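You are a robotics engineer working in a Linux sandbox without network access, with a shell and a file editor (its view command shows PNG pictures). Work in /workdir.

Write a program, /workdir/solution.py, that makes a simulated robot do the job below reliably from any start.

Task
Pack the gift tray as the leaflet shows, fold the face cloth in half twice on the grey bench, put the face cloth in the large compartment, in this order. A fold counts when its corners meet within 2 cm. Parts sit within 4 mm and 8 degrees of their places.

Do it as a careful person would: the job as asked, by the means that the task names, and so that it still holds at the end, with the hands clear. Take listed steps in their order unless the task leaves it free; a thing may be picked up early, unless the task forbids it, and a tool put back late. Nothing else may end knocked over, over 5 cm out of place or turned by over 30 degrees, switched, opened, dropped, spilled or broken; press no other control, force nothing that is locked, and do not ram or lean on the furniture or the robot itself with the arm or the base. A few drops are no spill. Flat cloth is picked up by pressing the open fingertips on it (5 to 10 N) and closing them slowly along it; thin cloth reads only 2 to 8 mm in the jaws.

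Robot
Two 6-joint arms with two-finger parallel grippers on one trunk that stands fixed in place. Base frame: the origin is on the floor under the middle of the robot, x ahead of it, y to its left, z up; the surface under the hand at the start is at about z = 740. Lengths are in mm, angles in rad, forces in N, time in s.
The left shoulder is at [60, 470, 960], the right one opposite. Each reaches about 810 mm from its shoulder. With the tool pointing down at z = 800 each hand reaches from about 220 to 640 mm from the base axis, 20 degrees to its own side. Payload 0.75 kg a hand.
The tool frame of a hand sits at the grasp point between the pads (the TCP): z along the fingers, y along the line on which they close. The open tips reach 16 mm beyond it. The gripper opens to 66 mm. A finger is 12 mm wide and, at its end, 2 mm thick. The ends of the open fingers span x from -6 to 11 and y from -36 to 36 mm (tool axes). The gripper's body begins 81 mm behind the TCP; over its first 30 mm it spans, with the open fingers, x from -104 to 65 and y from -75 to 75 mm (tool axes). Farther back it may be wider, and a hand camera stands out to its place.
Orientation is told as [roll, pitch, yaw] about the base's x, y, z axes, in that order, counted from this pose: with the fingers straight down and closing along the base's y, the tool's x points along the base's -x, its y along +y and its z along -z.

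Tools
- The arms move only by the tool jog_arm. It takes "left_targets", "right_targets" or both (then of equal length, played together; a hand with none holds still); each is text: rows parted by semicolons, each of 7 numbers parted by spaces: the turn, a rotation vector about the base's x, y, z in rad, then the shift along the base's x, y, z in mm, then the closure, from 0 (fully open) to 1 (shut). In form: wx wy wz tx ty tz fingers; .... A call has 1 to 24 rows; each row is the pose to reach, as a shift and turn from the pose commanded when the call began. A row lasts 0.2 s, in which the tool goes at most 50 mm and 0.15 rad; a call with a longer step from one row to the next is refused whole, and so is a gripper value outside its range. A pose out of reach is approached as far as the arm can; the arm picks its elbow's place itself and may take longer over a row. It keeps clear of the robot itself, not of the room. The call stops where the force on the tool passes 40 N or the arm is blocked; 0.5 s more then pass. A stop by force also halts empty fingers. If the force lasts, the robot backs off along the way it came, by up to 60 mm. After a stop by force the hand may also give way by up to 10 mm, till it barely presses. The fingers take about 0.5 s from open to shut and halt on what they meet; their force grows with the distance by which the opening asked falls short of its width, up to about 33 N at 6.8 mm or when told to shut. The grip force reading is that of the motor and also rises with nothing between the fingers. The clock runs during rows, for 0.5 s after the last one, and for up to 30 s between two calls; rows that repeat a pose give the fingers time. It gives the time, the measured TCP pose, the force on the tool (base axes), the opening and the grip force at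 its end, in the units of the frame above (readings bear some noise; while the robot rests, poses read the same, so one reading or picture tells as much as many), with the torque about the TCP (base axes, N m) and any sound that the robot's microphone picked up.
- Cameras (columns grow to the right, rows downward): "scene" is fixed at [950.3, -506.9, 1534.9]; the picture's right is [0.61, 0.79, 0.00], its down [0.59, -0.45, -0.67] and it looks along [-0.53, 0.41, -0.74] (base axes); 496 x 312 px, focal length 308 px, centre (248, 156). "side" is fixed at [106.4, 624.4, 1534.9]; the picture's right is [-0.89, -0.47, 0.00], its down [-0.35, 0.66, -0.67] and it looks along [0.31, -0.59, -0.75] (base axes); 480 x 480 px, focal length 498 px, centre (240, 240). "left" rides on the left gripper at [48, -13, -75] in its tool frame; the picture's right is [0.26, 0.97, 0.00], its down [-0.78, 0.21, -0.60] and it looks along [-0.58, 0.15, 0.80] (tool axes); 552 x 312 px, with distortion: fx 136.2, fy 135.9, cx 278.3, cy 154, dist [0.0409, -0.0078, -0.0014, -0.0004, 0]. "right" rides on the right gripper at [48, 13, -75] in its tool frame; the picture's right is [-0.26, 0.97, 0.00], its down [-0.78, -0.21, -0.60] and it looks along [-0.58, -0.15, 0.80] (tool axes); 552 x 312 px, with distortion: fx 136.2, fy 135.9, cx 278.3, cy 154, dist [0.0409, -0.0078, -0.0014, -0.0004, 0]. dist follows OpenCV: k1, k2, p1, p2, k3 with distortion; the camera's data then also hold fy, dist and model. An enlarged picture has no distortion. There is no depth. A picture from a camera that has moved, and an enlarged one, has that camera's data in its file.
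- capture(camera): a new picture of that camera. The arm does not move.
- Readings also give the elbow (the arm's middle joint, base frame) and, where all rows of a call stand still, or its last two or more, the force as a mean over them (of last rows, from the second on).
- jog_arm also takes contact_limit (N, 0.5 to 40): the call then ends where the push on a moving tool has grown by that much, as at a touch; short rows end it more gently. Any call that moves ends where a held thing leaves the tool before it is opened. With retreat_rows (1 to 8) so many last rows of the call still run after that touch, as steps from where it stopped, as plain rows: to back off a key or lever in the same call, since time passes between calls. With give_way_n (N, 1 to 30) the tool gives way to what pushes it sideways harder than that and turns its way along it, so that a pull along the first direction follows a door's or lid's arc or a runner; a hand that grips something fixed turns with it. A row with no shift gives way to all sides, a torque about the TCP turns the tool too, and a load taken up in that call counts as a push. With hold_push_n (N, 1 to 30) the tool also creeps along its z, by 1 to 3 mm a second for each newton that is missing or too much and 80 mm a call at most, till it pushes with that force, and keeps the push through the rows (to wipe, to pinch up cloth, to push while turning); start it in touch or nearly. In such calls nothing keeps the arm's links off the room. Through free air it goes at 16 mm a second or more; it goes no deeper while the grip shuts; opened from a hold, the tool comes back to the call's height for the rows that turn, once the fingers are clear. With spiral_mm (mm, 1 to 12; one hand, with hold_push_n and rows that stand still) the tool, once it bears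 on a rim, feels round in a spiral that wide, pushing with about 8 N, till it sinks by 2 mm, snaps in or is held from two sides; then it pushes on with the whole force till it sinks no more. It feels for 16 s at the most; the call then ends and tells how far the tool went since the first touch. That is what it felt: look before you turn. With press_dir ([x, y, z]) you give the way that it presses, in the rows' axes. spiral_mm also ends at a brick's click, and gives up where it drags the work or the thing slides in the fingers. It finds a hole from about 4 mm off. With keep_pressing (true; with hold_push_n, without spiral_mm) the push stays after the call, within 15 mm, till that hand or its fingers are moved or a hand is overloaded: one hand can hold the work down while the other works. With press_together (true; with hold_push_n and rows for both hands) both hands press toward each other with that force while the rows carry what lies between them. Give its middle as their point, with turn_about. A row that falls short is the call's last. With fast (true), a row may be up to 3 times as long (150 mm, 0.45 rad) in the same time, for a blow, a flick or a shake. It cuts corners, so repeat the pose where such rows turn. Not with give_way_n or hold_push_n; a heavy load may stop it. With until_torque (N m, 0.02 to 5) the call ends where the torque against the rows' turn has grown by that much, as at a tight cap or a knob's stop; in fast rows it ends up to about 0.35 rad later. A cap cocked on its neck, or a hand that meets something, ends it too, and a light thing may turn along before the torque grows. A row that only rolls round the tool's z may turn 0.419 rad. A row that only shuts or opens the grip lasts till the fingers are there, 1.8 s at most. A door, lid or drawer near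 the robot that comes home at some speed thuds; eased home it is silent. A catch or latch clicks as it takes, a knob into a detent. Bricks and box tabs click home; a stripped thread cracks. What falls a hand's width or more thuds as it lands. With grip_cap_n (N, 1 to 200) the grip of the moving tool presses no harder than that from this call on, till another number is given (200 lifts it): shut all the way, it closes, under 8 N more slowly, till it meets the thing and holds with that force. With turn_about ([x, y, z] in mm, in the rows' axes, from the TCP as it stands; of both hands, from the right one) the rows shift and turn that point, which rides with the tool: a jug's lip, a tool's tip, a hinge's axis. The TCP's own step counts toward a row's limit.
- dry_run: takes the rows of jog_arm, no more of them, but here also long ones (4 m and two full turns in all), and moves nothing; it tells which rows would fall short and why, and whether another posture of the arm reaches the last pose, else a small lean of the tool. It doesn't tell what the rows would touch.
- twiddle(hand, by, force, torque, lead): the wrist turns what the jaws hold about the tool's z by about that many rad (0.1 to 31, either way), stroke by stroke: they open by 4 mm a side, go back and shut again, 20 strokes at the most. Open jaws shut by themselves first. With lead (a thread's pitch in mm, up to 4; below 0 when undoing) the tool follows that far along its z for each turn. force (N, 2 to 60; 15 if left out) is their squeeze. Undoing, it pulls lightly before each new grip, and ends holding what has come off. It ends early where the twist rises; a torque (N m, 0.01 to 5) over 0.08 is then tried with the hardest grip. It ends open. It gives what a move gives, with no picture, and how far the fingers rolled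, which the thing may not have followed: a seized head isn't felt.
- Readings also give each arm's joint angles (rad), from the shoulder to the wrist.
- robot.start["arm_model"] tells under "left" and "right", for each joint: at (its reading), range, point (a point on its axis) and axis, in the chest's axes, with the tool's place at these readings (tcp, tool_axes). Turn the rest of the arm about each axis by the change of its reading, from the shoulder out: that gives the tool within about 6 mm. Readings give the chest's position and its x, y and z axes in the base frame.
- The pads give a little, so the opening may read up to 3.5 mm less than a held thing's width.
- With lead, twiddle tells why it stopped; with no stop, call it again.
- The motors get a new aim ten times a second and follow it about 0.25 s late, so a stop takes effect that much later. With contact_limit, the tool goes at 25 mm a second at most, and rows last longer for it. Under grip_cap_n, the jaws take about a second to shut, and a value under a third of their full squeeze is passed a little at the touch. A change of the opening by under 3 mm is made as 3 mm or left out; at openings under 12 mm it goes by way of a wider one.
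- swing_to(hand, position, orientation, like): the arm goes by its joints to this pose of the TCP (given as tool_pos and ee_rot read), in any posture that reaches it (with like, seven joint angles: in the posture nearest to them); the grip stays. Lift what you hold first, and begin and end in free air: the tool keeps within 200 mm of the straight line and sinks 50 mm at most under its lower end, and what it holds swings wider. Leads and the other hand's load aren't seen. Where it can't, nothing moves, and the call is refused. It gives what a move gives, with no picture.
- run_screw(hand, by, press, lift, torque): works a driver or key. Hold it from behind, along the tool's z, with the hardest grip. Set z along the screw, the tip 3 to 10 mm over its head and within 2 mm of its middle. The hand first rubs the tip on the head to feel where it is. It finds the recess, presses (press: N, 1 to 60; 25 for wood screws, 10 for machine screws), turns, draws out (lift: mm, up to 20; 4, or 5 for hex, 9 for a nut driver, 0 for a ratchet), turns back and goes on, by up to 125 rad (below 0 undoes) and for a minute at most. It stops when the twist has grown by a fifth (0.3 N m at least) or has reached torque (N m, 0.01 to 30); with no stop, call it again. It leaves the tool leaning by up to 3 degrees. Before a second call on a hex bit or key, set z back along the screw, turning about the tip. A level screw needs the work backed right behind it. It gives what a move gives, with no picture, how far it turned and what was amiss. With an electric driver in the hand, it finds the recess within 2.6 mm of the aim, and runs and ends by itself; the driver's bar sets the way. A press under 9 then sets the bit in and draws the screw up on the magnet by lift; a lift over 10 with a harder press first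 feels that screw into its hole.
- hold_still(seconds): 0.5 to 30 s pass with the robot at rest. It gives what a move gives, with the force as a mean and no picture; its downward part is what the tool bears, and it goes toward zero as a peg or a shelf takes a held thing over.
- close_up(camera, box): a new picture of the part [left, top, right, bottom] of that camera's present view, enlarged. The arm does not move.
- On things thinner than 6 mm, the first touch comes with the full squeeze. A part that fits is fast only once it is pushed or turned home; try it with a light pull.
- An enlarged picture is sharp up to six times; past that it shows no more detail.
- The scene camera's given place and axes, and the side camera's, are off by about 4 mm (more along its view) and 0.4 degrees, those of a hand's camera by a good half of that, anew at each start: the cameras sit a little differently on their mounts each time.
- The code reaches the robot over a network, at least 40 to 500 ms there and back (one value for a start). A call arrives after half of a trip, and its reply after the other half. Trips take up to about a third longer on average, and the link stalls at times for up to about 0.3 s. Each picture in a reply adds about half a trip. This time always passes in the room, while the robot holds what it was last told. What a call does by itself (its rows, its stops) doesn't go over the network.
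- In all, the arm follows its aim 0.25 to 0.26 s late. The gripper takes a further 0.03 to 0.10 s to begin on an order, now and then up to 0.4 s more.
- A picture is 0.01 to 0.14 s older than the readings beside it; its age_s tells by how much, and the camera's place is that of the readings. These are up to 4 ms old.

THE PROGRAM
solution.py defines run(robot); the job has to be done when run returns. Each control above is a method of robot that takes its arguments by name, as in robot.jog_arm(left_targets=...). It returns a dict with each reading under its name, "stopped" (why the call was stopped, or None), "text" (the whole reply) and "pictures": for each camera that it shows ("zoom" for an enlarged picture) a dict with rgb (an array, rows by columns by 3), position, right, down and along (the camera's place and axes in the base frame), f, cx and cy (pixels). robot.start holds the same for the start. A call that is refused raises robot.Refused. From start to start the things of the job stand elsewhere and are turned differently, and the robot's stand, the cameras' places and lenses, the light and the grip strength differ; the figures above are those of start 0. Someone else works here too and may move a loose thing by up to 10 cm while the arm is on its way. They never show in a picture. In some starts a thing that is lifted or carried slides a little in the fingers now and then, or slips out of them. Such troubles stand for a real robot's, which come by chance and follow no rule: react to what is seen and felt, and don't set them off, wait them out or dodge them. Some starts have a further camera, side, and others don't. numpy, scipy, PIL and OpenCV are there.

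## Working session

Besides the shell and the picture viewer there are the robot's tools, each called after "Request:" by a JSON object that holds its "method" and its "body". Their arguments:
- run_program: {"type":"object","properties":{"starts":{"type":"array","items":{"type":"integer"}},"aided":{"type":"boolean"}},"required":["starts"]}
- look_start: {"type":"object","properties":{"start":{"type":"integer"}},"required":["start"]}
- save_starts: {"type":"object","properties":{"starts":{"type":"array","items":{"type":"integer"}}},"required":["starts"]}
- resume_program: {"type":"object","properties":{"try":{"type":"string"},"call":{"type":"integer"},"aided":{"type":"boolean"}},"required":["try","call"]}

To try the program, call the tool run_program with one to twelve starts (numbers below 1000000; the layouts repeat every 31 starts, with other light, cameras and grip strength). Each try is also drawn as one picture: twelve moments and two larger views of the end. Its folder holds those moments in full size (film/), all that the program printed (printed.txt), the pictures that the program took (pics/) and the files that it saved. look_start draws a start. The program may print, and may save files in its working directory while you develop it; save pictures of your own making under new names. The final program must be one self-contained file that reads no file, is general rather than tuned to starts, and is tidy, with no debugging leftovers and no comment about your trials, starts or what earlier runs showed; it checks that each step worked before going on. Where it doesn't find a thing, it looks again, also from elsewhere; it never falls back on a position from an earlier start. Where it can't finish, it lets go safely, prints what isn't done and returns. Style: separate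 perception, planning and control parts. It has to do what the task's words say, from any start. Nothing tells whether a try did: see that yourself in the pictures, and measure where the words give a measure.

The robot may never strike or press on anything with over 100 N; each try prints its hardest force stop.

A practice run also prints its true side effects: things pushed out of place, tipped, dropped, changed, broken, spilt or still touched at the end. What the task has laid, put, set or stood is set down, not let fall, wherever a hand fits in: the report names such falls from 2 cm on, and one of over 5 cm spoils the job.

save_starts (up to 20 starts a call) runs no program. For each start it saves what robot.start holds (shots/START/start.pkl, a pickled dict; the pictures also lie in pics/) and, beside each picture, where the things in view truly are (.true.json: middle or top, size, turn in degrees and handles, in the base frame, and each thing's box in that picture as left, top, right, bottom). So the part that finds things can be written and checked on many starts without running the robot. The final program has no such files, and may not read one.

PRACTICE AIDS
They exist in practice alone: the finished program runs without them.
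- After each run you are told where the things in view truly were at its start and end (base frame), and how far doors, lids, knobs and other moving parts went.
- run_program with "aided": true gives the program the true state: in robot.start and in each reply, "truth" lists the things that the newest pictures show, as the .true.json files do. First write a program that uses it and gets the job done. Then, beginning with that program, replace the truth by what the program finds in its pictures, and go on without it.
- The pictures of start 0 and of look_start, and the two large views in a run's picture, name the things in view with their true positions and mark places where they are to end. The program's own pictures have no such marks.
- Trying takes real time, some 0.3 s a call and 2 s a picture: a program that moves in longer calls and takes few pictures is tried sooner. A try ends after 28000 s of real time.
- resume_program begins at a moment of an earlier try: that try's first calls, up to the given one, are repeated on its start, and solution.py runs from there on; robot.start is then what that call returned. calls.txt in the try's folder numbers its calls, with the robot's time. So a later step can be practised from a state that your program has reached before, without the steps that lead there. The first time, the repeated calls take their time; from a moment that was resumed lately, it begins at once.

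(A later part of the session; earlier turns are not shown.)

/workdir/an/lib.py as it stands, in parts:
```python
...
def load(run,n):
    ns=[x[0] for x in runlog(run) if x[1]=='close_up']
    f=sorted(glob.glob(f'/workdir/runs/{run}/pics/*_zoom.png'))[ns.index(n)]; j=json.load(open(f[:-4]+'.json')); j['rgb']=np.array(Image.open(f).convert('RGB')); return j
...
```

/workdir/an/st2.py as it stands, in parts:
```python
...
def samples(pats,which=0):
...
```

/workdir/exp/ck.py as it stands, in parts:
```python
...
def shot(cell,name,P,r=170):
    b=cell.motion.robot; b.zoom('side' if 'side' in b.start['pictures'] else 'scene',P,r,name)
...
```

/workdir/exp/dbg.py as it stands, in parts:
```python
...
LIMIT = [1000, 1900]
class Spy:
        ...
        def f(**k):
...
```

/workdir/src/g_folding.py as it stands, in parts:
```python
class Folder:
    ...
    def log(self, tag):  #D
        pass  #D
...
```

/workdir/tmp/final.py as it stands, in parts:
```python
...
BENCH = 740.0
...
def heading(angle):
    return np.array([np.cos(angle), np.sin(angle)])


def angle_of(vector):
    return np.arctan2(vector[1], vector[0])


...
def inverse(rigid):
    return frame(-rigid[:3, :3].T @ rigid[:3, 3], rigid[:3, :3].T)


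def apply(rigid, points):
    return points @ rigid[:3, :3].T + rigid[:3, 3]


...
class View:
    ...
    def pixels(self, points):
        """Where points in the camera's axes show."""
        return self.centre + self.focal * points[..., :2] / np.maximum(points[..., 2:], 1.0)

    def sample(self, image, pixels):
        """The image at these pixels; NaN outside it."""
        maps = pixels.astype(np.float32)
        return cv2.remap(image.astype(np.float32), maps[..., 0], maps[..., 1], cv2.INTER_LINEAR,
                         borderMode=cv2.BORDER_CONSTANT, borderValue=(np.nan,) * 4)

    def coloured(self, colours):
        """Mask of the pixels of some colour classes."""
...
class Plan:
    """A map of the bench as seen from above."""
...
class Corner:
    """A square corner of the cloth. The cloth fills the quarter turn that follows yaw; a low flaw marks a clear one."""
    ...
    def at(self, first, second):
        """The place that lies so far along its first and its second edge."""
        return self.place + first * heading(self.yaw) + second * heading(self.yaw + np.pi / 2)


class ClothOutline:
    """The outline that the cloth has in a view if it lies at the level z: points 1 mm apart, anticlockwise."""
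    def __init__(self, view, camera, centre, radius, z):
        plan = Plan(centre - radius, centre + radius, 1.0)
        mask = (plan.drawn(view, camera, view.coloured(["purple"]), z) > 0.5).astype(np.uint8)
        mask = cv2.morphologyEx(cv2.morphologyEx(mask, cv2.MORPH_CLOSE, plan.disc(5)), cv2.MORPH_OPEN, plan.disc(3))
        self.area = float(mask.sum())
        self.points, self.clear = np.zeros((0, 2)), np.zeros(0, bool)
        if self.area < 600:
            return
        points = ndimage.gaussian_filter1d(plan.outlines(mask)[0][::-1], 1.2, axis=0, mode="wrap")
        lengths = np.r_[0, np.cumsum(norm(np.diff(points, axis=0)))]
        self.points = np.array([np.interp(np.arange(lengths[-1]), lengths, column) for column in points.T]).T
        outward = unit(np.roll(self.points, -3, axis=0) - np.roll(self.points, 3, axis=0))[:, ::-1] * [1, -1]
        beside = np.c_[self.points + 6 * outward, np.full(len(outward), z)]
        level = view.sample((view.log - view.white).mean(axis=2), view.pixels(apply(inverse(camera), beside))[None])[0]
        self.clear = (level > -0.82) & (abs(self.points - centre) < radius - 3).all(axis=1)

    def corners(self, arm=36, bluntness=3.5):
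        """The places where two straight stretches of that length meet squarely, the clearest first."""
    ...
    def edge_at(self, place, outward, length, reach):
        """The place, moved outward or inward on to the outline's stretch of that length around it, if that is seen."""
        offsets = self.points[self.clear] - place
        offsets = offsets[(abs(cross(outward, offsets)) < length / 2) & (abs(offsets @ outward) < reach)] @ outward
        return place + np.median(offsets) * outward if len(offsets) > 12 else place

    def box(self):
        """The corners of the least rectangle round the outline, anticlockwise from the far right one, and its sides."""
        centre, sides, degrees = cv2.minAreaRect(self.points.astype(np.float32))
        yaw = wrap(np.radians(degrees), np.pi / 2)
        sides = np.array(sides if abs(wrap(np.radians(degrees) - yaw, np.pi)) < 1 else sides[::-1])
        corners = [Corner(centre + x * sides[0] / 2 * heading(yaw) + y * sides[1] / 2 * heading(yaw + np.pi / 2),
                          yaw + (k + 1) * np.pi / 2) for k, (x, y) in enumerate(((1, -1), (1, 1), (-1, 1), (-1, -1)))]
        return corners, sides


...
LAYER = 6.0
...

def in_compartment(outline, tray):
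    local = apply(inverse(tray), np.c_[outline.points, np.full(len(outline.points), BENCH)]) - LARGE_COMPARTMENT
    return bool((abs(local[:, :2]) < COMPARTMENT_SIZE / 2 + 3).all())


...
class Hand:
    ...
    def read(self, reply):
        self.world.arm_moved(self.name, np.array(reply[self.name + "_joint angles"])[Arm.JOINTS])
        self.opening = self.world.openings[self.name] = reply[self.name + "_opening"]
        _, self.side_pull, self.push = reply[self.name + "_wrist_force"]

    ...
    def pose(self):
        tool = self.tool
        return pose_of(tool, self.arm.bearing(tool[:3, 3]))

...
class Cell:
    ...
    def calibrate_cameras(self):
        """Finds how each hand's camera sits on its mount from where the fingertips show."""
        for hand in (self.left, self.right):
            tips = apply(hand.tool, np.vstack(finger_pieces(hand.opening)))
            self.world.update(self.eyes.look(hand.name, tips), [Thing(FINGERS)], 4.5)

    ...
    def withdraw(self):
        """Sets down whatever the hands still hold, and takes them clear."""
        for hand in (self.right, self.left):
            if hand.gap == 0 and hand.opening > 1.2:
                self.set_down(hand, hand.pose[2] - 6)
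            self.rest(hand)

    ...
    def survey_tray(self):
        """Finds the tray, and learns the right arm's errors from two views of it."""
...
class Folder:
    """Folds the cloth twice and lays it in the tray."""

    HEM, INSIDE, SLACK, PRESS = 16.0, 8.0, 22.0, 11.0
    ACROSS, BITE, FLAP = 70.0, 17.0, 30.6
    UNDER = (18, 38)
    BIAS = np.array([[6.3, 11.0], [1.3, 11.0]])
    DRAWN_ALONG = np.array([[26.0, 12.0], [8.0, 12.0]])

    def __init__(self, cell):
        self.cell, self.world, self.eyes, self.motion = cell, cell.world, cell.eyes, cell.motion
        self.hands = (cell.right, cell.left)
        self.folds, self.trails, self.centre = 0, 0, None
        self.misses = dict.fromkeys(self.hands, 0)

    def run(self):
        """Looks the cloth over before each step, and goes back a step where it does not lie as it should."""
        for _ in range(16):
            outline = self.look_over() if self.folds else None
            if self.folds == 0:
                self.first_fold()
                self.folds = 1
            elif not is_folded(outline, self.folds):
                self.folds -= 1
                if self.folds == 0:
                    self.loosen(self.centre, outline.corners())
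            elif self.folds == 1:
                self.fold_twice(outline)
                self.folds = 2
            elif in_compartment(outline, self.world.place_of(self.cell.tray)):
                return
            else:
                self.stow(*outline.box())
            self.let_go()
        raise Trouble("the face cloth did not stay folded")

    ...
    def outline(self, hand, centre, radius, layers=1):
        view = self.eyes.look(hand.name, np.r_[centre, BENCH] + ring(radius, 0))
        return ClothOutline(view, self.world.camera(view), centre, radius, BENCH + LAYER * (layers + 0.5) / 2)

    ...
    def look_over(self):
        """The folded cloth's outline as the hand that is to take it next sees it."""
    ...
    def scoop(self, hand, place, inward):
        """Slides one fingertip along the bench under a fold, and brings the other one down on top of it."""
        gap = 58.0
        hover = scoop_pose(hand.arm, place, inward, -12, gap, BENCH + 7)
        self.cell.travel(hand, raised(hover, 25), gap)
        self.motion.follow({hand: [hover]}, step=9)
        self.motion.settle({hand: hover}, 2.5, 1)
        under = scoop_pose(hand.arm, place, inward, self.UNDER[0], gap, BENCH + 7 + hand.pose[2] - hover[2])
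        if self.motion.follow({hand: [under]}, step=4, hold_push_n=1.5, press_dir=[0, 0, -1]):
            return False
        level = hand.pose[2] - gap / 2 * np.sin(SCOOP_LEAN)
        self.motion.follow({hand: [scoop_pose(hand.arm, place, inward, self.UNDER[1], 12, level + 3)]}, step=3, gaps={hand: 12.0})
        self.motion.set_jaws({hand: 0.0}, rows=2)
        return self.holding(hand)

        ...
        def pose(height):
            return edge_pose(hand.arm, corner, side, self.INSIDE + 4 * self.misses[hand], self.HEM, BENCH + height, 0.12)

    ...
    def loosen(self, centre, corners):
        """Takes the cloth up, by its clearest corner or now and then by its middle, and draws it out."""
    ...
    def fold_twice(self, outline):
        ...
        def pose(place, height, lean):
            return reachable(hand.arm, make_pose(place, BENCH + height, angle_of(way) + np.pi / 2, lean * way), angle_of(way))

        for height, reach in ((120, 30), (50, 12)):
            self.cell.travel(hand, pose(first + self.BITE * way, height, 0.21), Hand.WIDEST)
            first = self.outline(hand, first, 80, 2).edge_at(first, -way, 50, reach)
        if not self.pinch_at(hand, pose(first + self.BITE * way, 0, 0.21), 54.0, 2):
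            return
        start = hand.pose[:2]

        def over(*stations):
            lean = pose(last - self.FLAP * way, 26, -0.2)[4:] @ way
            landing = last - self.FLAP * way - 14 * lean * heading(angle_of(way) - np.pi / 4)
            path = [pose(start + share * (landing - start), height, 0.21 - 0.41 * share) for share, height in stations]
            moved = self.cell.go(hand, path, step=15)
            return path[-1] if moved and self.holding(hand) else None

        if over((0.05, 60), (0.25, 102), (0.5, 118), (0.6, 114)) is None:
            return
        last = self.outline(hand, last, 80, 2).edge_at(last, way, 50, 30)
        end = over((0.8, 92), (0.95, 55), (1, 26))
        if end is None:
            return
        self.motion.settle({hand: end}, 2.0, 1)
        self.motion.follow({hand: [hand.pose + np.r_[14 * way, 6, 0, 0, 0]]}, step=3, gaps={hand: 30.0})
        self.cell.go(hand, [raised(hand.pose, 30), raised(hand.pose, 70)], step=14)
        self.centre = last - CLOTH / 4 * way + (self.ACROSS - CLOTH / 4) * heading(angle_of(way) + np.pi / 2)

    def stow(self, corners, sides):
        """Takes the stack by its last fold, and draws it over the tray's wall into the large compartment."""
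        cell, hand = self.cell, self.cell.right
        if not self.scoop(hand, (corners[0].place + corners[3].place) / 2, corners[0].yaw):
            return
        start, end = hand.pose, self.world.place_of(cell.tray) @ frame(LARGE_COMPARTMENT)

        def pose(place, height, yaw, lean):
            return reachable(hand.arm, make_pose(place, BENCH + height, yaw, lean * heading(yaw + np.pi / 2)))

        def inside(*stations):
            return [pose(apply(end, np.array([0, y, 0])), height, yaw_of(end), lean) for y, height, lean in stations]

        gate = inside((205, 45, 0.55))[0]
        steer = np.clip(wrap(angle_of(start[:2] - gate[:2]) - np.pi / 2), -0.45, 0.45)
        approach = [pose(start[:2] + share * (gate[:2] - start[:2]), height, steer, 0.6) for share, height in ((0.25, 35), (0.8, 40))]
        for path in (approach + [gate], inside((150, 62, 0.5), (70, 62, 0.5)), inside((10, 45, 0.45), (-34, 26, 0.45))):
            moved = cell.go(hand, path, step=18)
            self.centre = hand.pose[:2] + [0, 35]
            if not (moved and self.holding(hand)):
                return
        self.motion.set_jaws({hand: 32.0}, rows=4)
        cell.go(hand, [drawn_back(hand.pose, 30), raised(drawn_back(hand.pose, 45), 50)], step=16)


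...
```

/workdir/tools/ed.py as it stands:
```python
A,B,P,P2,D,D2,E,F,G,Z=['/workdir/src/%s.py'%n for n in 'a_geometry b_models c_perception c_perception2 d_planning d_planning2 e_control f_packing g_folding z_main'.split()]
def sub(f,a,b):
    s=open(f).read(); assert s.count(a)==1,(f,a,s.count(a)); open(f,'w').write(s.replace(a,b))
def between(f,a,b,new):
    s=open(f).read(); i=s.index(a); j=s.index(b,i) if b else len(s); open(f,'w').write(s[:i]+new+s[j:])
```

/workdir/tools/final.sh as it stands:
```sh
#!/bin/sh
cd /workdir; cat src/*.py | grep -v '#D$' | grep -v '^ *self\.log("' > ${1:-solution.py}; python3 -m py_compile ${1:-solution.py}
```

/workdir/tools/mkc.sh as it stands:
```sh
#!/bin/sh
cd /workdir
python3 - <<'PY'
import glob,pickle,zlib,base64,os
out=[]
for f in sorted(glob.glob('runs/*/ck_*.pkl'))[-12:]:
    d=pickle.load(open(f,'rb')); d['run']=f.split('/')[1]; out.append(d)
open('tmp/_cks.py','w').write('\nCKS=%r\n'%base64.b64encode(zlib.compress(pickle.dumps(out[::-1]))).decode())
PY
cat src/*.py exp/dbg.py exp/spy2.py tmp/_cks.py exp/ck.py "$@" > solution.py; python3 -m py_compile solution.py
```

```bash
cd /workdir && cat > an/st3.py <<'P'
import sys; sys.argv,pats=sys.argv[:1],sys.argv[1:]
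exec(open('/workdir/an/st2.py').read().split("if __name__")[0])
def profile(v,cam,k,axis,z,lo=18,hi=46):
    g=np.arange(-12,48,.5); s=np.arange(lo,hi,1.)
    e=[heading(k.yaw),heading(k.yaw+np.pi/2)]
    P=k.place+g[:,None,None]*e[axis]+s[None,:,None]*e[1-axis]
    px=v.pixels(apply(inverse(cam),np.dstack([P,np.full(P.shape[:2],z)])))
    return g,np.median(v.sample(v.log.mean(2),px),axis=1),np.median(v.sample(v.coloured(['purple']),px),axis=1)
def top_edge(g,L,M):
    out=g[np.flatnonzero(M>.5)[0]]
    for i in range(len(g)-9,0,-1):
        if g[i]<=out or L[i+8]-L[i]>0.055: break
    if g[i]>out:
        D=L[2:]-L[:-2]; j=max(i-5,0)+np.argmax(D[max(i-5,0):i+6])+1; return out,g[j]
    return out,out
rows=[]
for name,v,cam,C,S,cen,end in samples(pats):
    run='/workdir/runs/'+name; o=open(run+'/out.txt').read()
    oo=ClothOutline(v,cam,cen[:2],230,BENCH+13.5); corners,sides=oo.box(); k=corners[1]
    e=np.array([heading(k.yaw),heading(k.yaw+np.pi/2)])
    m=[top_edge(*profile(v,cam,k,ax,BENCH+24)) for ax in (0,1)]
    last=np.array([float(x) for x in re.findall(r'  last \[(.*)\]',o)[0].split()])
    T=(C[:,:2]-k.place)@e.T; K=T[:2].min(0); ly=(last-k.place)@e[1]
    view=(cam[:2,3]-k.place)@e.T/(cam[2,3]-BENCH)
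    rows.append((max(S,end),name,S,end,m,T,K,ly,view,sides))
for _,name,S,end,m,T,K,ly,view,sides in sorted(rows,key=lambda r:-r[0]):
    print('%-14s S%2.0f/%2d'%(name,S,end),'| x: out %4.1f top %4.1f band %4.1f true %4.1f(b-K %5.1f)'%(*m[0],m[0][1]-m[0][0],T[3,0]-T[:,0].min(),T[3,0]-K[0]),'| y: out %4.1f top %4.1f band %4.1f true %4.1f  top-last %5.1f  b-K %5.1f  out-last %5.1f c-K %5.1f'%(*m[1],m[1][1]-m[1][0],T[3,1]-T[:,1].min(),m[1][1]-ly,T[3,1]-K[1],m[1][0]-ly,T[2,1]-K[1]),view.round(2))
pickle.dump(rows,open('/workdir/tmp/st3.pkl','wb'))
d=np.array([(r[4][1][1]-r[7])-(r[5][3,1]-r[6][1]) for r in rows]); print('top-last err',d.mean(),d.std())
P
python3 an/st3.py '057*' '058*' '060*' '063*' '064*' '067*'
```

```text
063_start220   S36/33 | x: out 13.0 top 13.0 band  0.0 true 15.4(b-K  15.4) | y: out  5.5 top 13.5 band  8.0 true 12.2  top-last  -8.0  b-K  12.2  out-last -16.0 c-K  27.8 [0.59 0.45]
060_start100   S25/33 | x: out  7.0 top  7.0 band  0.0 true  0.0(b-K  -7.0) | y: out  5.5 top 20.0 band 14.5 true 19.8  top-last   1.8  b-K  12.8  out-last -12.7 c-K  -6.9 [0.53 0.38]
067_start623   S32/26 | x: out 15.5 top 15.5 band  0.0 true 10.7(b-K  10.7) | y: out  5.5 top 10.5 band  5.0 true 10.7  top-last -13.7  b-K  10.7  out-last -18.7 c-K  26.3 [0.56 0.46]
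064_start312   S27/32 | x: out  5.5 top 14.5 band  9.0 true 11.9(b-K  11.9) | y: out  3.5 top 26.0 band 22.5 true 26.9  top-last  21.8  b-K  17.1  out-last  -0.7 c-K  -9.9 [0.46 0.26]
063_start223   S31/24 | x: out 12.0 top 14.0 band  2.0 true 14.4(b-K  14.4) | y: out  4.0 top  7.5 band  3.5 true  3.6  top-last -15.9  b-K   3.6  out-last -19.4 c-K  22.0 [0.48 0.31]
057_start52    S24/30 | x: out  7.5 top  7.5 band  0.0 true  0.0(b-K  -8.7) | y: out  9.5 top 20.5 band 11.0 true 17.7  top-last  -1.8  b-K   6.1  out-last -12.8 c-K -11.6 [0.51 0.44]
063_start224   S29/26 | x: out  8.0 top 15.5 band  7.5 true 23.3(b-K  23.3) | y: out  7.0 top  9.0 band  2.0 true  4.1  top-last  -3.0  b-K  -5.8  out-last  -5.0 c-K  -9.8 [0.54 0.35]
063_start259   S28/27 | x: out 10.0 top 20.5 band 10.5 true 20.9(b-K  20.9) | y: out  4.0 top  6.5 band  2.5 true  3.6  top-last  -6.7  b-K -13.6  out-last  -9.2 c-K -17.2 [0.56 0.33]
057_start41    S28/24 | x: out 11.0 top 11.0 band  0.0 true  2.4(b-K   2.4) | y: out  3.5 top 16.5 band 13.0 true 16.6  top-last  -7.8  b-K  -1.1  out-last -20.8 c-K -17.7 [0.49 0.32]
063_start228   S28/27 | x: out  6.0 top 17.0 band 11.0 true 20.9(b-K  20.9) | y: out  6.0 top  8.0 band  2.0 true  2.8  top-last  -9.8  b-K -11.3  out-last -11.8 c-K -14.1 [0.5  0.32]
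067_start620   S28/28 | x: out  7.5 top 21.5 band 14.0 true 23.6(b-K  23.6) | y: out  5.5 top 22.0 band 16.5 true 19.0  top-last  19.1  b-K  19.0  out-last   2.6 c-K   3.6 [0.51 0.34]
064_start316   S28/25 | x: out  6.5 top 24.5 band 18.0 true 25.7(b-K  25.7) | y: out  4.0 top 21.5 band 17.5 true 16.0  top-last  13.9  b-K  10.5  out-last  -3.6 c-K  -5.5 [0.46 0.24]
063_start263   S24/27 | x: out  7.0 top 13.5 band  6.5 true 15.2(b-K  15.2) | y: out  7.0 top  9.5 band  2.5 true  3.7  top-last  -9.2  b-K -10.5  out-last -11.7 c-K -14.2 [0.45 0.28]
063_start586   S26/21 | x: out 12.5 top 12.5 band  0.0 true  4.4(b-K   3.2) | y: out  7.0 top 10.5 band  3.5 true  8.8  top-last -11.3  b-K -10.9  out-last -14.8 c-K -19.7 [0.57 0.39]
064_start313   S25/24 | x: out  8.5 top 25.5 band 17.0 true 25.1(b-K  25.1) | y: out  5.0 top 23.0 band 18.0 true 19.5  top-last  13.1  b-K   4.0  out-last  -4.9 c-K -15.6 [0.61 0.4 ]
067_start628   S22/25 | x: out  8.5 top 16.0 band  7.5 true 17.0(b-K  17.0) | y: out  5.0 top 18.0 band 13.0 true 16.0  top-last  22.4  b-K  16.0  out-last   9.4 c-K   2.0 [0.45 0.23]
063_start237   S23/24 | x: out  8.0 top 14.0 band  6.0 true 14.1(b-K  14.1) | y: out  5.5 top 27.5 band 22.0 true 21.4  top-last  20.4  b-K  17.0  out-last  -1.6 c-K  -4.4 [0.44 0.23]
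063_start219   S21/23 | x: out  7.0 top 12.0 band  5.0 true 10.7(b-K  10.7) | y: out 10.0 top 10.0 band  0.0 true  1.3  top-last  -6.8  b-K  -5.9  out-last  -6.8 c-K  -7.2 [0.44 0.31]
064_start285   S22/20 | x: out  5.0 top 20.0 band 15.0 true 22.1(b-K  22.1) | y: out  3.0 top 14.0 band 11.0 true 12.6  top-last   2.4  b-K  -0.4  out-last  -8.6 c-K -13.0 [0.44 0.26]
060_start97    S22/22 | x: out 13.5 top 13.5 band  0.0 true  0.0(b-K  -5.0) | y: out  5.0 top 14.0 band  9.0 true 13.2  top-last  -5.2  b-K   3.1  out-last -14.2 c-K -10.1 [0.53 0.32]
067_start633   S18/22 | x: out 13.0 top 16.5 band  3.5 true 15.2(b-K  15.2) | y: out  6.0 top 13.5 band  7.5 true 12.0  top-last  12.4  b-K  12.0  out-last   4.9 c-K   5.2 [0.49 0.26]
057_start53    S19/21 | x: out  6.0 top  6.0 band  0.0 true  0.0(b-K  -7.0) | y: out  5.5 top 15.5 band 10.0 true 13.0  top-last  -5.6  b-K  -1.0  out-last -15.6 c-K -14.0 [0.49 0.3 ]
064_start281   S21/20 | x: out  5.5 top  8.5 band  3.0 true  7.2(b-K  -2.3) | y: out  9.5 top  9.5 band  0.0 true  2.1  top-last  -3.9  b-K   2.1  out-last  -3.9 c-K   4.6 [0.45 0.3 ]
064_start290   S14/20 | x: out  6.5 top 11.0 band  4.5 true 11.5(b-K  11.5) | y: out  5.0 top  8.0 band  3.0 true  7.5  top-last   7.7  b-K   7.5  out-last   4.7 c-K   5.7 [0.54 0.28]
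067_start634   S19/20 | x: out 14.5 top 17.5 band  3.0 true 10.4(b-K  10.4) | y: out 13.0 top 14.5 band  1.5 true  3.8  top-last  -8.7  b-K  -6.8  out-last -10.2 c-K -10.6 [0.54 0.45]
060_start110   S19/-1 | x: out 14.0 top 14.0 band  0.0 true  7.1(b-K   0.8) | y: out  8.0 top  9.0 band  1.0 true  0.5  top-last -11.9  b-K -11.5  out-last -12.9 c-K -12.0 [0.57 0.35]
063_start232   S19/18 | x: out 12.0 top 16.0 band  4.0 true 12.7(b-K  12.7) | y: out 10.0 top 12.0 band  2.0 true  3.8  top-last  -5.9  b-K  -3.1  out-last  -7.9 c-K  -6.9 [0.49 0.34]
060_start111   S19/17 | x: out 10.0 top 10.0 band  0.0 true  0.0(b-K  -0.5) | y: out  7.0 top 13.0 band  6.0 true 10.6  top-last  -7.7  b-K  -7.1  out-last -13.7 c-K -17.6 [0.47 0.31]
060_start119   S19/16 | x: out 11.5 top 11.5 band  0.0 true  1.2(b-K   1.2) | y: out  6.0 top 14.5 band  8.5 true 11.8  top-last  -4.3  b-K  -5.0  out-last -12.8 c-K -16.7 [0.48 0.31]
064_start283   S18/19 | x: out  8.0 top  8.0 band  0.0 true  3.0(b-K  -1.0) | y: out  5.5 top 24.5 band 19.0 true 18.0  top-last   9.5  b-K   9.0  out-last  -9.5 c-K  -9.0 [0.47 0.28]
060_start99    S18/16 | x: out 13.5 top 13.5 band  0.0 true  1.0(b-K   1.0) | y: out  4.0 top 15.0 band 11.0 true 11.9  top-last  -5.0  b-K   1.0  out-last -16.0 c-K -10.9 [0.52 0.33]
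058_start56    S13/18 | x: out 12.5 top 12.5 band  0.0 true  2.2(b-K   1.1) | y: out 15.5 top 15.5 band  0.0 true  3.8  top-last  -0.1  b-K   3.8  out-last  -0.1 c-K   1.0 [0.6  0.46]
060_start118   S14/18 | x: out 10.0 top 10.0 band  0.0 true  0.0(b-K  -5.0) | y: out  7.5 top 18.5 band 11.0 true 14.0  top-last   1.6  b-K   6.9  out-last  -9.4 c-K  -7.0 [0.57 0.45]
064_start321   S14/18 | x: out  8.0 top  8.0 band  0.0 true  6.4(b-K   4.3) | y: out  6.5 top 16.0 band  9.5 true 14.1  top-last  11.5  b-K  14.1  out-last   2.0 c-K   4.3 [0.55 0.3 ]
057_start45    S13/17 | x: out  9.5 top  9.5 band  0.0 true  1.1(b-K  -3.6) | y: out 10.5 top 15.0 band  4.5 true 10.3  top-last   4.8  b-K  10.3  out-last   0.3 c-K   2.1 [0.52 0.41]
058_start63    S 8/17 | x: out 11.5 top 11.5 band  0.0 true  4.1(b-K   4.1) | y: out  8.5 top 13.0 band  4.5 true  7.0  top-last  -0.6  b-K   3.4  out-last  -5.1 c-K  -3.6 [0.5 0.3]
060_start493   S16/17 | x: out  8.5 top  8.5 band  0.0 true  0.0(b-K  -4.0) | y: out  6.5 top 17.0 band 10.5 true 13.0  top-last  -4.7  b-K   1.0  out-last -15.2 c-K -12.0 [0.5  0.32]
064_start282   S16/17 | x: out  7.0 top 14.0 band  7.0 true 14.6(b-K  14.6) | y: out  4.5 top 17.0 band 12.5 true 13.3  top-last  10.7  b-K   8.7  out-last  -1.8 c-K  -4.5 [0.54 0.39]
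064_start286   S16/16 | x: out 11.0 top 15.0 band  4.0 true  9.8(b-K   9.8) | y: out  7.0 top 13.0 band  6.0 true  7.8  top-last  -3.8  b-K  -1.1  out-last  -9.8 c-K  -8.9 [0.51 0.36]
058_start57    S12/16 | x: out 15.0 top 15.0 band  0.0 true  4.9(b-K   4.9) | y: out  3.0 top  3.0 band  0.0 true  0.0  top-last  -2.5  b-K  -1.5  out-last  -2.5 c-K   3.6 [0.5  0.25]
058_start62    S15/16 | x: out  9.5 top  9.5 band  0.0 true  9.9(b-K   3.5) | y: out 11.5 top 11.5 band  0.0 true  0.0  top-last  -3.7  b-K  -3.5  out-last  -3.7 c-K  -2.4 [0.52 0.29]
063_start221   S14/16 | x: out  9.5 top  9.5 band  0.0 true  1.0(b-K   1.0) | y: out  7.0 top 16.5 band  9.5 true 12.6  top-last  -4.1  b-K   0.1  out-last -13.6 c-K -12.5 [0.48 0.32]
063_start250   S16/16 | x: out 10.5 top 10.5 band  0.0 true  4.7(b-K  -1.1) | y: out  9.5 top 11.0 band  1.5 true  3.5  top-last  -3.7  b-K   1.9  out-last  -5.2 c-K  -1.6 [0.45 0.3 ]
060_start93    S16/13 | x: out 13.0 top 13.0 band  0.0 true  2.4(b-K   1.4) | y: out  9.0 top 13.5 band  4.5 true  5.9  top-last  -7.3  b-K  -7.7  out-last -11.8 c-K -13.5 [0.54 0.35]
067_start625   S15/13 | x: out  9.5 top  9.5 band  0.0 true  4.9(b-K   2.3) | y: out  8.5 top 12.0 band  3.5 true  4.1  top-last  -4.7  b-K  -3.2  out-last  -8.2 c-K  -7.3 [0.43 0.31]
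067_start626   S15/11 | x: out 12.0 top 15.0 band  3.0 true 14.9(b-K  14.9) | y: out  5.5 top  8.5 band  3.0 true  5.6  top-last   0.1  b-K  -2.4  out-last  -2.9 c-K  -8.0 [0.54 0.32]
060_start113   S15/14 | x: out 11.5 top 11.5 band  0.0 true  4.9(b-K   4.9) | y: out  8.0 top 10.0 band  2.0 true  4.1  top-last -11.2  b-K -10.6  out-last -13.2 c-K -14.8 [0.48 0.32]
067_start630   S14/15 | x: out 14.0 top 16.0 band  2.0 true  7.1(b-K   7.1) | y: out  8.5 top  8.5 band  0.0 true  0.1  top-last  -7.3  b-K  -3.0  out-last  -7.3 c-K  -3.1 [0.52 0.33]
067_start631   S10/15 | x: out 15.0 top 15.0 band  0.0 true  8.1(b-K   8.1) | y: out  5.5 top 12.0 band  6.5 true  9.9  top-last   2.6  b-K   2.9  out-last  -3.9 c-K  -7.1 [0.55 0.34]
067_start632   S15/14 | x: out  6.0 top 13.0 band  7.0 true 12.0(b-K   8.2) | y: out  7.5 top  9.5 band  2.0 true  0.2  top-last  -4.4  b-K  -1.1  out-last  -6.4 c-K  -1.3 [0.45 0.33]
060_start102   S14/12 | x: out 16.0 top 16.0 band  0.0 true  4.3(b-K  -0.1) | y: out  8.0 top 10.0 band  2.0 true  3.7  top-last  -3.9  b-K  -2.0  out-last  -5.9 c-K  -5.7 [0.53 0.29]
057_start48    S14/-1 | x: out 13.0 top 13.0 band  0.0 true  1.7(b-K   1.7) | y: out 11.0 top 14.0 band  3.0 true  8.0  top-last  -5.5  b-K   0.0  out-last  -8.5 c-K  -8.0 [0.54 0.35]
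067_start1039  S14/14 | x: out  6.5 top 12.5 band  6.0 true 13.9(b-K  12.2) | y: out  6.0 top  8.5 band  2.5 true  6.4  top-last   1.0  b-K   6.4  out-last  -1.5 c-K   4.7 [0.46 0.26]
064_start294   S13/14 | x: out  6.0 top 12.0 band  6.0 true 11.0(b-K  11.0) | y: out  4.0 top  7.5 band  3.5 true  8.1  top-last   4.0  b-K   8.1  out-last   0.5 c-K   4.9 [0.48 0.29]
057_start31    S13/-1 | x: out 11.5 top 11.5 band  0.0 true  0.5(b-K  -2.3) | y: out 10.0 top 13.5 band  3.5 true  8.0  top-last  -3.8  b-K  -2.6  out-last  -7.3 c-K -10.6 [0.55 0.33]
060_start116   S 7/13 | x: out 15.0 top 15.0 band  0.0 true  6.0(b-K   6.0) | y: out  7.0 top 12.5 band  5.5 true  6.0  top-last  -1.0  b-K   1.0  out-last  -6.5 c-K  -5.0 [0.47 0.28]
058_start60    S13/12 | x: out 16.0 top 16.0 band  0.0 true  8.9(b-K   8.9) | y: out  8.0 top  8.0 band  0.0 true  0.9  top-last  -3.2  b-K  -0.9  out-last  -3.2 c-K  -1.8 [0.5  0.26]
058_start55    S12/11 | x: out 12.0 top 12.0 band  0.0 true  3.0(b-K   3.0) | y: out 11.0 top 12.5 band  1.5 true  4.0  top-last  -7.0  b-K  -4.0  out-last  -8.5 c-K  -8.0 [0.47 0.33]
064_start299   S12/12 | x: out 11.5 top 11.5 band  0.0 true  7.1(b-K   7.1) | y: out  5.0 top 11.5 band  6.5 true  6.1  top-last  -0.7  b-K   2.0  out-last  -7.2 c-K  -4.1 [0.48 0.27]
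057_start43    S10/12 | x: out 11.5 top 11.5 band  0.0 true  2.4(b-K  -0.4) | y: out 13.0 top 14.5 band  1.5 true  3.5  top-last  -0.1  b-K   1.6  out-last  -1.6 c-K  -2.0 [0.5  0.39]
057_start46    S12/10 | x: out 11.0 top 11.0 band  0.0 true  3.1(b-K   3.1) | y: out  7.5 top 10.5 band  3.0 true  5.0  top-last  -2.8  b-K  -2.0  out-last  -5.8 c-K  -7.1 [0.52 0.33]
058_start58    S 9/12 | x: out 12.0 top 12.0 band  0.0 true  0.0(b-K  -0.8) | y: out 10.0 top 14.0 band  4.0 true  5.0  top-last  -2.8  b-K  -1.3  out-last  -6.8 c-K  -6.3 [0.55 0.35]
058_start69    S 9/12 | x: out  9.5 top  9.5 band  0.0 true  2.1(b-K   0.0) | y: out 11.5 top 11.5 band  0.0 true  1.9  top-last  -2.5  b-K   0.5  out-last  -2.5 c-K  -1.4 [0.52 0.34]
067_start622   S10/12 | x: out  8.5 top 13.0 band  4.5 true  9.0(b-K   8.2) | y: out  6.0 top  8.5 band  2.5 true  6.2  top-last   1.7  b-K   6.2  out-last  -0.8 c-K   5.6 [0.49 0.27]
057_start39    S11/-1 | x: out 13.0 top 13.0 band  0.0 true  0.0(b-K  -1.0) | y: out  7.0 top 12.0 band  5.0 true  8.0  top-last  -4.5  b-K   0.0  out-last  -9.5 c-K  -8.0 [0.5  0.28]
057_start68    S 7/-1 | x: out 11.5 top 11.5 band  0.0 true  1.8(b-K   1.8) | y: out  8.0 top 12.0 band  4.0 true  7.1  top-last   0.2  b-K   2.0  out-last  -3.8 c-K  -5.1 [0.51 0.34]
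top-last err -2.5534875619866058 5.482605442008669
```

```bash
cd /workdir && python3 - <<'P'
import pickle,re,numpy as np,glob
R=pickle.load(open('tmp/f3rows.pkl','rb'))
for r in sorted(R,key=lambda r:r['reach']):
    if '67_' in r['run']:
        o=open(glob.glob('runs/*'+r['run']+'/out.txt')[0]).read()
        print(r['run'],round(r['reach']),re.findall(r'  flap (.*)',o)[-1][:60],(r['e']-r['hl']).round(0),r['hl'].round(0),round(r['deg']))
for lo,hi in ((570,592),(592,605),(605,620),(620,640),(640,690)):
    for sel in (('57_','58_','60_','67_'),('63_','64_')):
        Y=np.array([r['e']-r['hl'] for r in R if lo<=r['reach']<hi and any(s in r['run'] for s in sel)]); print(lo,hi,len(Y),np.median(Y,0).round(1),Y.std(0).round(1),end='   |   ')
    print()
rows=pickle.load(open('tmp/st3.pkl','rb'))
from scipy.optimize import minimize
F=np.array([[m[0][1]-m[0][0],m[1][1]-ly,ly-m[1][0],m[1][1]-m[1][0]] for _,n,S,end,m,T,K,ly,v,s in rows]); Y=np.array([end if end>0 else S+1 for _,n,S,end,*_ in rows])
def est(p): return np.max([np.hypot(F[:,0]+p[0],F[:,1]+p[1]),np.hypot(F[:,0]+p[0],F[:,2]+p[2]),F[:,3]+p[3]],axis=0)
p=minimize(lambda p:abs(est(p)-Y).sum(),[8,8,4,6],method='Nelder-Mead').x; print(p,(est(p)-Y).std())
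for p in (p,[8,8,5,6]):
  E=est(p); print(' '.join('%.0f:%d'%(e,y) for e,y in sorted(zip(E,Y))))
P
```

```text
067_start622 590 30.8 17.02 7.5 [-1. 29.] [ -0. -31.] 85
067_start633 593 31.0 17.04 4.4 [-7. 24.] [ -2. -31.] 84
67_start1039 596 31.000000000000004 17.04 7.4 [-2. 30.] [ -1. -30.] 87
067_start630 608 31.8 17.12 6.0 [ 3. 41.] [ -2. -33.] 89
067_start632 610 32.0 17.14 5.9 [ 5. 39.] [ -3. -32.] 84
067_start625 610 31.8 17.12 6.5 [ 5. 38.] [ -0. -29.] 89
067_start628 613 32.0 17.14 6.5 [-7. 25.] [ -1. -33.] 89
067_start626 619 32.800000000000004 17.22 6.2 [-4. 41.] [ -3. -35.] 93
067_start620 623 32.6 17.2 9.0 [-12.  22.] [ -2. -32.] 81
067_start631 631 33.6 17.3 7.0 [ 0. 38.] [ -5. -35.] 93
067_start634 649 34.0 17.34 6.9 [-1. 47.] [ -2. -34.] 84
067_start623 668 35.2 17.46 6.8 [-4. 56.] [ -4. -33.] 93
570 592 5 [-0.6 36.4] [2.1 4.6]   |   570 592 7 [ 2.8 34.3] [7.5 8.5]   |   
592 605 8 [-1.2 32.2] [2.4 4.3]   |   592 605 5 [-1.7 36.1] [10.6  5.2]   |   
605 620 15 [ 0.3 34.2] [3.3 4.7]   |   605 620 4 [-0.8 38.4] [5.9 6.9]   |   
620 640 9 [ 0.2 36. ] [4.2 6.1]   |   620 640 3 [-5.2 47. ] [5.2 1.6]   |   
640 690 5 [ 1.4 40.7] [3.2 8. ]   |   640 690 5 [-12.7  47.2] [5.8 8.5]   |   
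[ 7.92797697 -6.53224858  1.38800251  7.78208949] 4.102387835444091
10:12 10:18 12:8 12:16 12:12 12:12 12:10 12:17 12:17 13:12 13:11 13:20 13:16 13:16 13:14 13:12 13:13 13:12 14:11 14:13 14:14 14:12 14:15 14:15 15:14 15:20 15:22 16:11 16:13 16:16 16:16 17:17 17:15 17:18 17:16 17:18 17:22 18:26 18:17 19:14 19:23 19:21 19:20 19:18 19:30 19:16 19:33 19:14 19:21 20:20 20:17 21:27 22:26 22:25 22:33 23:27 24:24 25:24 25:27 25:20 25:28 26:24 27:19 27:25 30:24 30:32
11:16 11:12 11:18 11:12 11:12 12:16 12:8 13:17 13:16 13:15 13:10 14:12 14:11 14:13 14:20 14:12 15:12 15:14 15:17 15:13 16:11 16:15 16:12 16:15 17:11 17:14 17:18 18:23 18:18 18:14 18:26 19:13 19:20 19:14 19:16 20:30 20:16 20:20 20:14 20:20 20:16 20:17 20:33 21:22 21:18 21:21 22:17 22:21 22:27 22:16 22:33 23:27 23:22 24:17 25:19 25:26 25:27 26:24 27:20 27:24 32:24 33:24 34:25 34:25 34:32 35:28
```

```bash
cd /workdir && cp -r src tmp/src_067 && head -30 src/a_geometry.py && PYTHONPATH=tools python3 - <<'P'
from ed import *
sub(P2,'''        plan = Plan(centre - radius, centre + radius, 1.0)
''','''        self.view, self.camera = view, camera
        plan = Plan(centre - radius, centre + radius, 1.0)
''')
sub(P2,'''    def box(self):''','''    def layer_edges(self, corner, z):
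        """How far inside a stack's corner the cloth begins, and how far its top layer, each way along the corner's edges.

        The top layer lies at the level z, and ends where the picture first darkens, going outward.
        """
        depths, stretch = np.arange(48, -12, -0.5), np.arange(18.0, 46.0)[:, None]
        edges = []
        for places in (corner.at(depths[:, None, None], stretch), corner.at(stretch, depths[:, None, None])):
            pixels = self.view.pixels(apply(inverse(self.camera), np.dstack([places, np.full(places.shape[:2], z)])))
            level, cloth = (np.median(self.view.sample(image, pixels), axis=1)
                            for image in (self.view.log.mean(axis=2), self.view.coloured(["purple"])))
            outer = depths[cloth > 0.5].min(initial=depths[0])
            lines = signal.find_peaks(level[:-8] - level[8:], height=0.055)[0]
            edges.append((outer, depths[lines + 4].max(initial=outer)))
        return np.transpose(edges)

    def box(self):''')
sub(D2,'''def in_compartment(''','''def corners_meet(outline, lower_end):
    """Whether the flap of the second fold ends on the layers under it, which were seen to end at that place."""
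    corner = outline.box()[0][1]
    outer, top = outline.layer_edges(corner, BENCH + 4 * LAYER)
    lower = (lower_end - corner.place) @ heading(corner.yaw + np.pi / 2)
    print("  meet", top - outer, top[1] - lower, lower - outer[1])  #D
    return (top - outer < (7.5, 14)).all() and top[1] - lower < 12 and lower - outer[1] < 15.5


def in_compartment(''')
P
grep -n "import" src/*.py; grep -n "def apply" -A4 src/a_geometry.py
```

```text
"""Pack the gift tray, fold the face cloth twice and lay it in the large compartment.

Lengths are in mm and angles in rad. A frame is a 4 x 4 matrix. A pose is the vector
[x, y, z, yaw, lean_x, lean_y] of the fingertips of a tool that points down but for its lean.
"""
import itertools
from collections import namedtuple

import cv2
import numpy as np
from scipy import ndimage
from scipy.spatial import ConvexHull
from scipy.spatial.transform import Rotation

BENCH = 740.0
HANDS = ("left", "right")


class Trouble(Exception):
    """A step that could not be done."""


# ======================================================================== geometry

UP = np.array([0.0, 0.0, 1.0])
TOOL_DOWN = np.diag([-1.0, 1.0, -1.0])
FINGERTIPS = np.array([3.3, 0.0, 16.0])
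WRIST = np.array([0.0, 0.0, -200.0])


src/a_geometry.py:6:import itertools
src/a_geometry.py:7:from collections import namedtuple
src/a_geometry.py:9:import cv2
src/a_geometry.py:10:import numpy as np
src/a_geometry.py:11:from scipy import ndimage
src/a_geometry.py:12:from scipy.spatial import ConvexHull
src/a_geometry.py:13:from scipy.spatial.transform import Rotation
88:def apply(rigid, points):
89-    return points @ rigid[:3, :3].T + rigid[:3, 3]
90-
91-
92-def yaw_of(rigid):
```

```bash
cd /workdir && PYTHONPATH=tools python3 - <<'P'
from ed import *
sub(A,'from scipy import ndimage\n','from scipy import ndimage, signal\n')
s=open(P2).read(); i=s.index('    def layer_edges'); j=s.index('    def box(self)')
s=s[:i]+s[j:]+'''
    def stack_corners(self, z):
        """The far left corner of a stack as a whole, and that of its top layer, which lies at the level z.

        The top layer ends where the picture first darkens, going outward.
        """
        corner, edges = self.box()[0][1], []
        depths, stretch = np.arange(48, -12, -0.5), np.arange(18.0, 46.0)[:, None]
        for places in (corner.at(depths[:, None, None], stretch), corner.at(stretch, depths[:, None, None])):
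            pixels = self.view.pixels(apply(inverse(self.camera), np.dstack([places, np.full(places.shape[:2], z)])))
            level, cloth = (np.median(self.view.sample(image, pixels), axis=1)
                            for image in (self.view.log.mean(axis=2), self.view.coloured(["purple"])))
            outer = depths[cloth > 0.5].min(initial=depths[0])
            lines = signal.find_peaks(level[:-8] - level[8:], height=0.055)[0]
            edges.append((outer, depths[lines + 4].max(initial=outer)))
        return [Corner(corner.at(*inward), corner.yaw) for inward in zip(*edges)]
'''
open(P2,'w').write(s)
s=open(D2).read(); i=s.index('def corners_meet'); j=s.index('def in_compartment')
s=s[:i]+'''def corners_meet(outer, top, lower_end):
    """Whether the flap of the second fold neither falls short of the layers under it nor reaches too far over their end."""
    across, along = heading(outer.yaw), heading(outer.yaw + np.pi / 2)
    step, over = top.place - outer.place, (lower_end - outer.place) @ along
    print("  meet", step @ across, step @ along, step @ along - over, over)  #D
    return step @ across < 7.7 and step @ along < min(14, over + 12) and over < 15.5


'''+s[j:]
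open(D2,'w').write(s)
sub(G,'''        self.folds, self.trails, self.centre = 0, 0, None
''','''        self.folds, self.refolds, self.trails = 0, 0, 0
        self.centre = self.lower_end = None
''')
sub(G,'for _ in range(16):\n            outline = self.look_over()','for _ in range(28):\n            outline = self.look_over()')
sub(G,'''            elif in_compartment(outline''','''            elif self.lower_end is not None:
                self.judge_fold(*outline.stack_corners(BENCH + 4 * LAYER))
            elif in_compartment(outline''')
sub(G,'''    def stow(self, corners, sides):''','''    def judge_fold(self, outer, top):
        """Opens the cloth out again, three times at the most, if the corners do not meet after the second fold."""
        meet, self.lower_end = corners_meet(outer, top, self.lower_end), None
        if not meet and self.refolds < 3:
            self.folds, self.refolds = 0, self.refolds + 1
            self.loosen(self.centre, [top])
        elif not meet:
            print("Not done: the corners of the face cloth may lie more than 2 cm apart.")

    def stow(self, corners, sides):''')
sub(G,'''            lean = pose(last - self.FLAP * way, 26, -0.2)[4:] @ way
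            landing = last - self.FLAP * way - 14 * lean * heading(angle_of(way) - np.pi / 4)
            print("  flap", self.FLAP + 10 * lean, lean + 17, hand.opening)  #D
''','''            lean = pose(last - self.FLAP * way, 26, -0.2)[4:] @ way
            landing = last - self.FLAP * (1 + max(lean, 0)) * way
            print("  flap", self.FLAP * (1 + lean), lean, hand.opening)  #D
''')
sub(G,'70.0, 17.0, 30.6','70.0, 17.0, 27.7')
sub(G,'''        start = hand.pose[:2]

        def over''','''        start, self.lower_end = hand.pose[:2], last

        def over''')
sub(G,'''        last = self.outline(hand, last, 80, 2).edge_at(last, way, 50, 30)''','''        last = self.lower_end = self.outline(hand, last, 80, 2).edge_at(last, way, 50, 30)''')
sub(G,'''    UNDER = (18, 38)
''','')
sub(G,'self.UNDER[0]','18'); sub(G,'self.UNDER[1]','38')
P
cat > an/st4.py <<'P'
import sys; sys.argv,pats=sys.argv[:1],sys.argv[1:]
exec(open('/workdir/an/st2.py').read().split("if __name__")[0])
rows=[]
for name,v,cam,C,S,cen,end in samples(pats):
    o=open('/workdir/runs/'+name+'/out.txt').read()
    last=np.array([float(x) for x in re.findall(r'  last \[(.*)\]',o)[0].split()])
    a,b=ClothOutline(v,cam,cen[:2],230,BENCH+13.5).stack_corners(BENCH+24)
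    e=np.array([heading(a.yaw),heading(a.yaw+np.pi/2)]); st=e@(b.place-a.place); ov=(last-a.place)@e[1]
    rows.append((end if end>0 else S,name,S,corners_meet(a,b,last),*st,st[1]-ov,ov))
for r in sorted(rows)[::-1]:
    if r[0]>18 or not r[3]: print('%d %s S%d %s bx %.1f by %.1f short %.1f over %.1f'%r)
print(len(rows))
P
python3 an/st4.py '057*' '058*' '060*' '063*' '064*' '067*'
```

```text
33 063_start220 S36 False bx -0.0 by 8.0 short -8.0 over 16.0
33 060_start100 S25 False bx 0.0 by 15.0 short 2.3 over 12.7
32 064_start312 S27 False bx 8.5 by 23.5 short 22.8 over 0.7
30 057_start52 S23 True bx 0.0 by 11.5 short -1.3 over 12.8
28 067_start620 S27 False bx 14.0 by 16.5 short 19.1 over -2.6
27 063_start263 S24 True bx 7.0 by 3.0 short -8.7 over 11.7
27 063_start259 S28 False bx 10.5 by 4.0 short -5.2 over 9.2
27 063_start228 S28 False bx 11.5 by 3.0 short -8.8 over 11.8
26 067_start623 S32 False bx 0.0 by 5.0 short -13.7 over 18.7
26 063_start224 S28 True bx 7.5 by 2.5 short -2.5 over 5.0
25 067_start628 S22 False bx 7.5 by 13.5 short 22.9 over -9.4
25 064_start316 S27 False bx 17.0 by 18.0 short 14.4 over 3.6
24 064_start313 S25 False bx 16.5 by 19.0 short 14.1 over 4.9
24 063_start237 S22 False bx 7.0 by 22.0 short 20.4 over 1.6
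24 063_start223 S30 False bx 3.5 by 1.5 short -17.9 over 19.4
24 057_start41 S28 False bx 0.0 by 13.5 short -7.3 over 20.8
23 063_start219 S20 True bx 4.5 by -0.0 short -6.8 over 6.8
22 067_start633 S17 False bx 4.0 by 8.5 short 13.4 over -4.9
22 060_start97 S21 True bx -0.0 by 9.5 short -4.7 over 14.2
21 063_start586 S26 True bx -0.0 by 4.0 short -10.8 over 14.8
21 057_start53 S19 False bx 0.0 by 10.0 short -5.6 over 15.6
20 067_start634 S19 True bx 4.0 by 3.0 short -7.2 over 10.2
20 064_start290 S14 True bx 4.5 by 4.0 short 8.7 over -4.7
20 064_start285 S22 False bx 15.5 by 11.5 short 2.9 over 8.6
20 064_start281 S20 True bx 4.0 by 0.0 short -3.9 over 3.9
19 060_start110 S19 True bx 0.0 by 2.5 short -10.4 over 12.9
19 064_start283 S18 False bx -0.0 by 19.0 short 9.5 over 9.5
16 060_start99 S18 False bx -0.0 by 11.5 short -4.5 over 16.0
14 067_start632 S14 False bx 8.0 by 2.5 short -3.9 over 6.4
66
```

```bash
cd /workdir && PYTHONPATH=tools python3 - <<'P'
from ed import *
sub(D2,'return step @ across < 7.7 and step @ along < min(14, over + 12) and over < 15.5','return step @ across < 6.8 and step @ along < min(13.2, over + 11) and over < 14')
P
cat > exp/g8.py <<'P'
LIMIT[:]=[520,1500]
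_meet=corners_meet; _n=[0]
def corners_meet(*a):
    _n[0]+=1; r=_meet(*a); print('MEET',r); return r and _n[0]>1
@staged
def run(cell,stage):
    f=Folder(cell); L,R=cell.left,cell.right
    try:
        cell.calibrate_cameras(); cell.survey_tray(); f.run(); print('ALL DONE')
    except Trouble as t: print('TROUBLE',t)
    cell.withdraw(); f.log('END')
_log=Folder.log
def _log2(s,tag):
    _log(s,tag)
    if tag in('STATE2','FAILED','pair','hung'):
        c=[x for x in s.motion.robot.truth or [] if x['name']=='face cloth']
        shot(s.cell,tag,c[0]['centre'] if c else (*(s.site if s.centre is None else s.centre),760),260 if tag in('FAILED','hung') else 200)
Folder.log=_log2
P
tools/mkc.sh exp/g8.py; python3 -c "
print([(s,s%31) for s in range(651,682)])"
```

```text
[(651, 0), (652, 1), (653, 2), (654, 3), (655, 4), (656, 5), (657, 6), (658, 7), (659, 8), (660, 9), (661, 10), (662, 11), (663, 12), (664, 13), (665, 14), (666, 15), (667, 16), (668, 17), (669, 18), (670, 19), (671, 20), (672, 21), (673, 22), (674, 23), (675, 24), (676, 25), (677, 26), (678, 27), (679, 28), (680, 29), (681, 30)]
```

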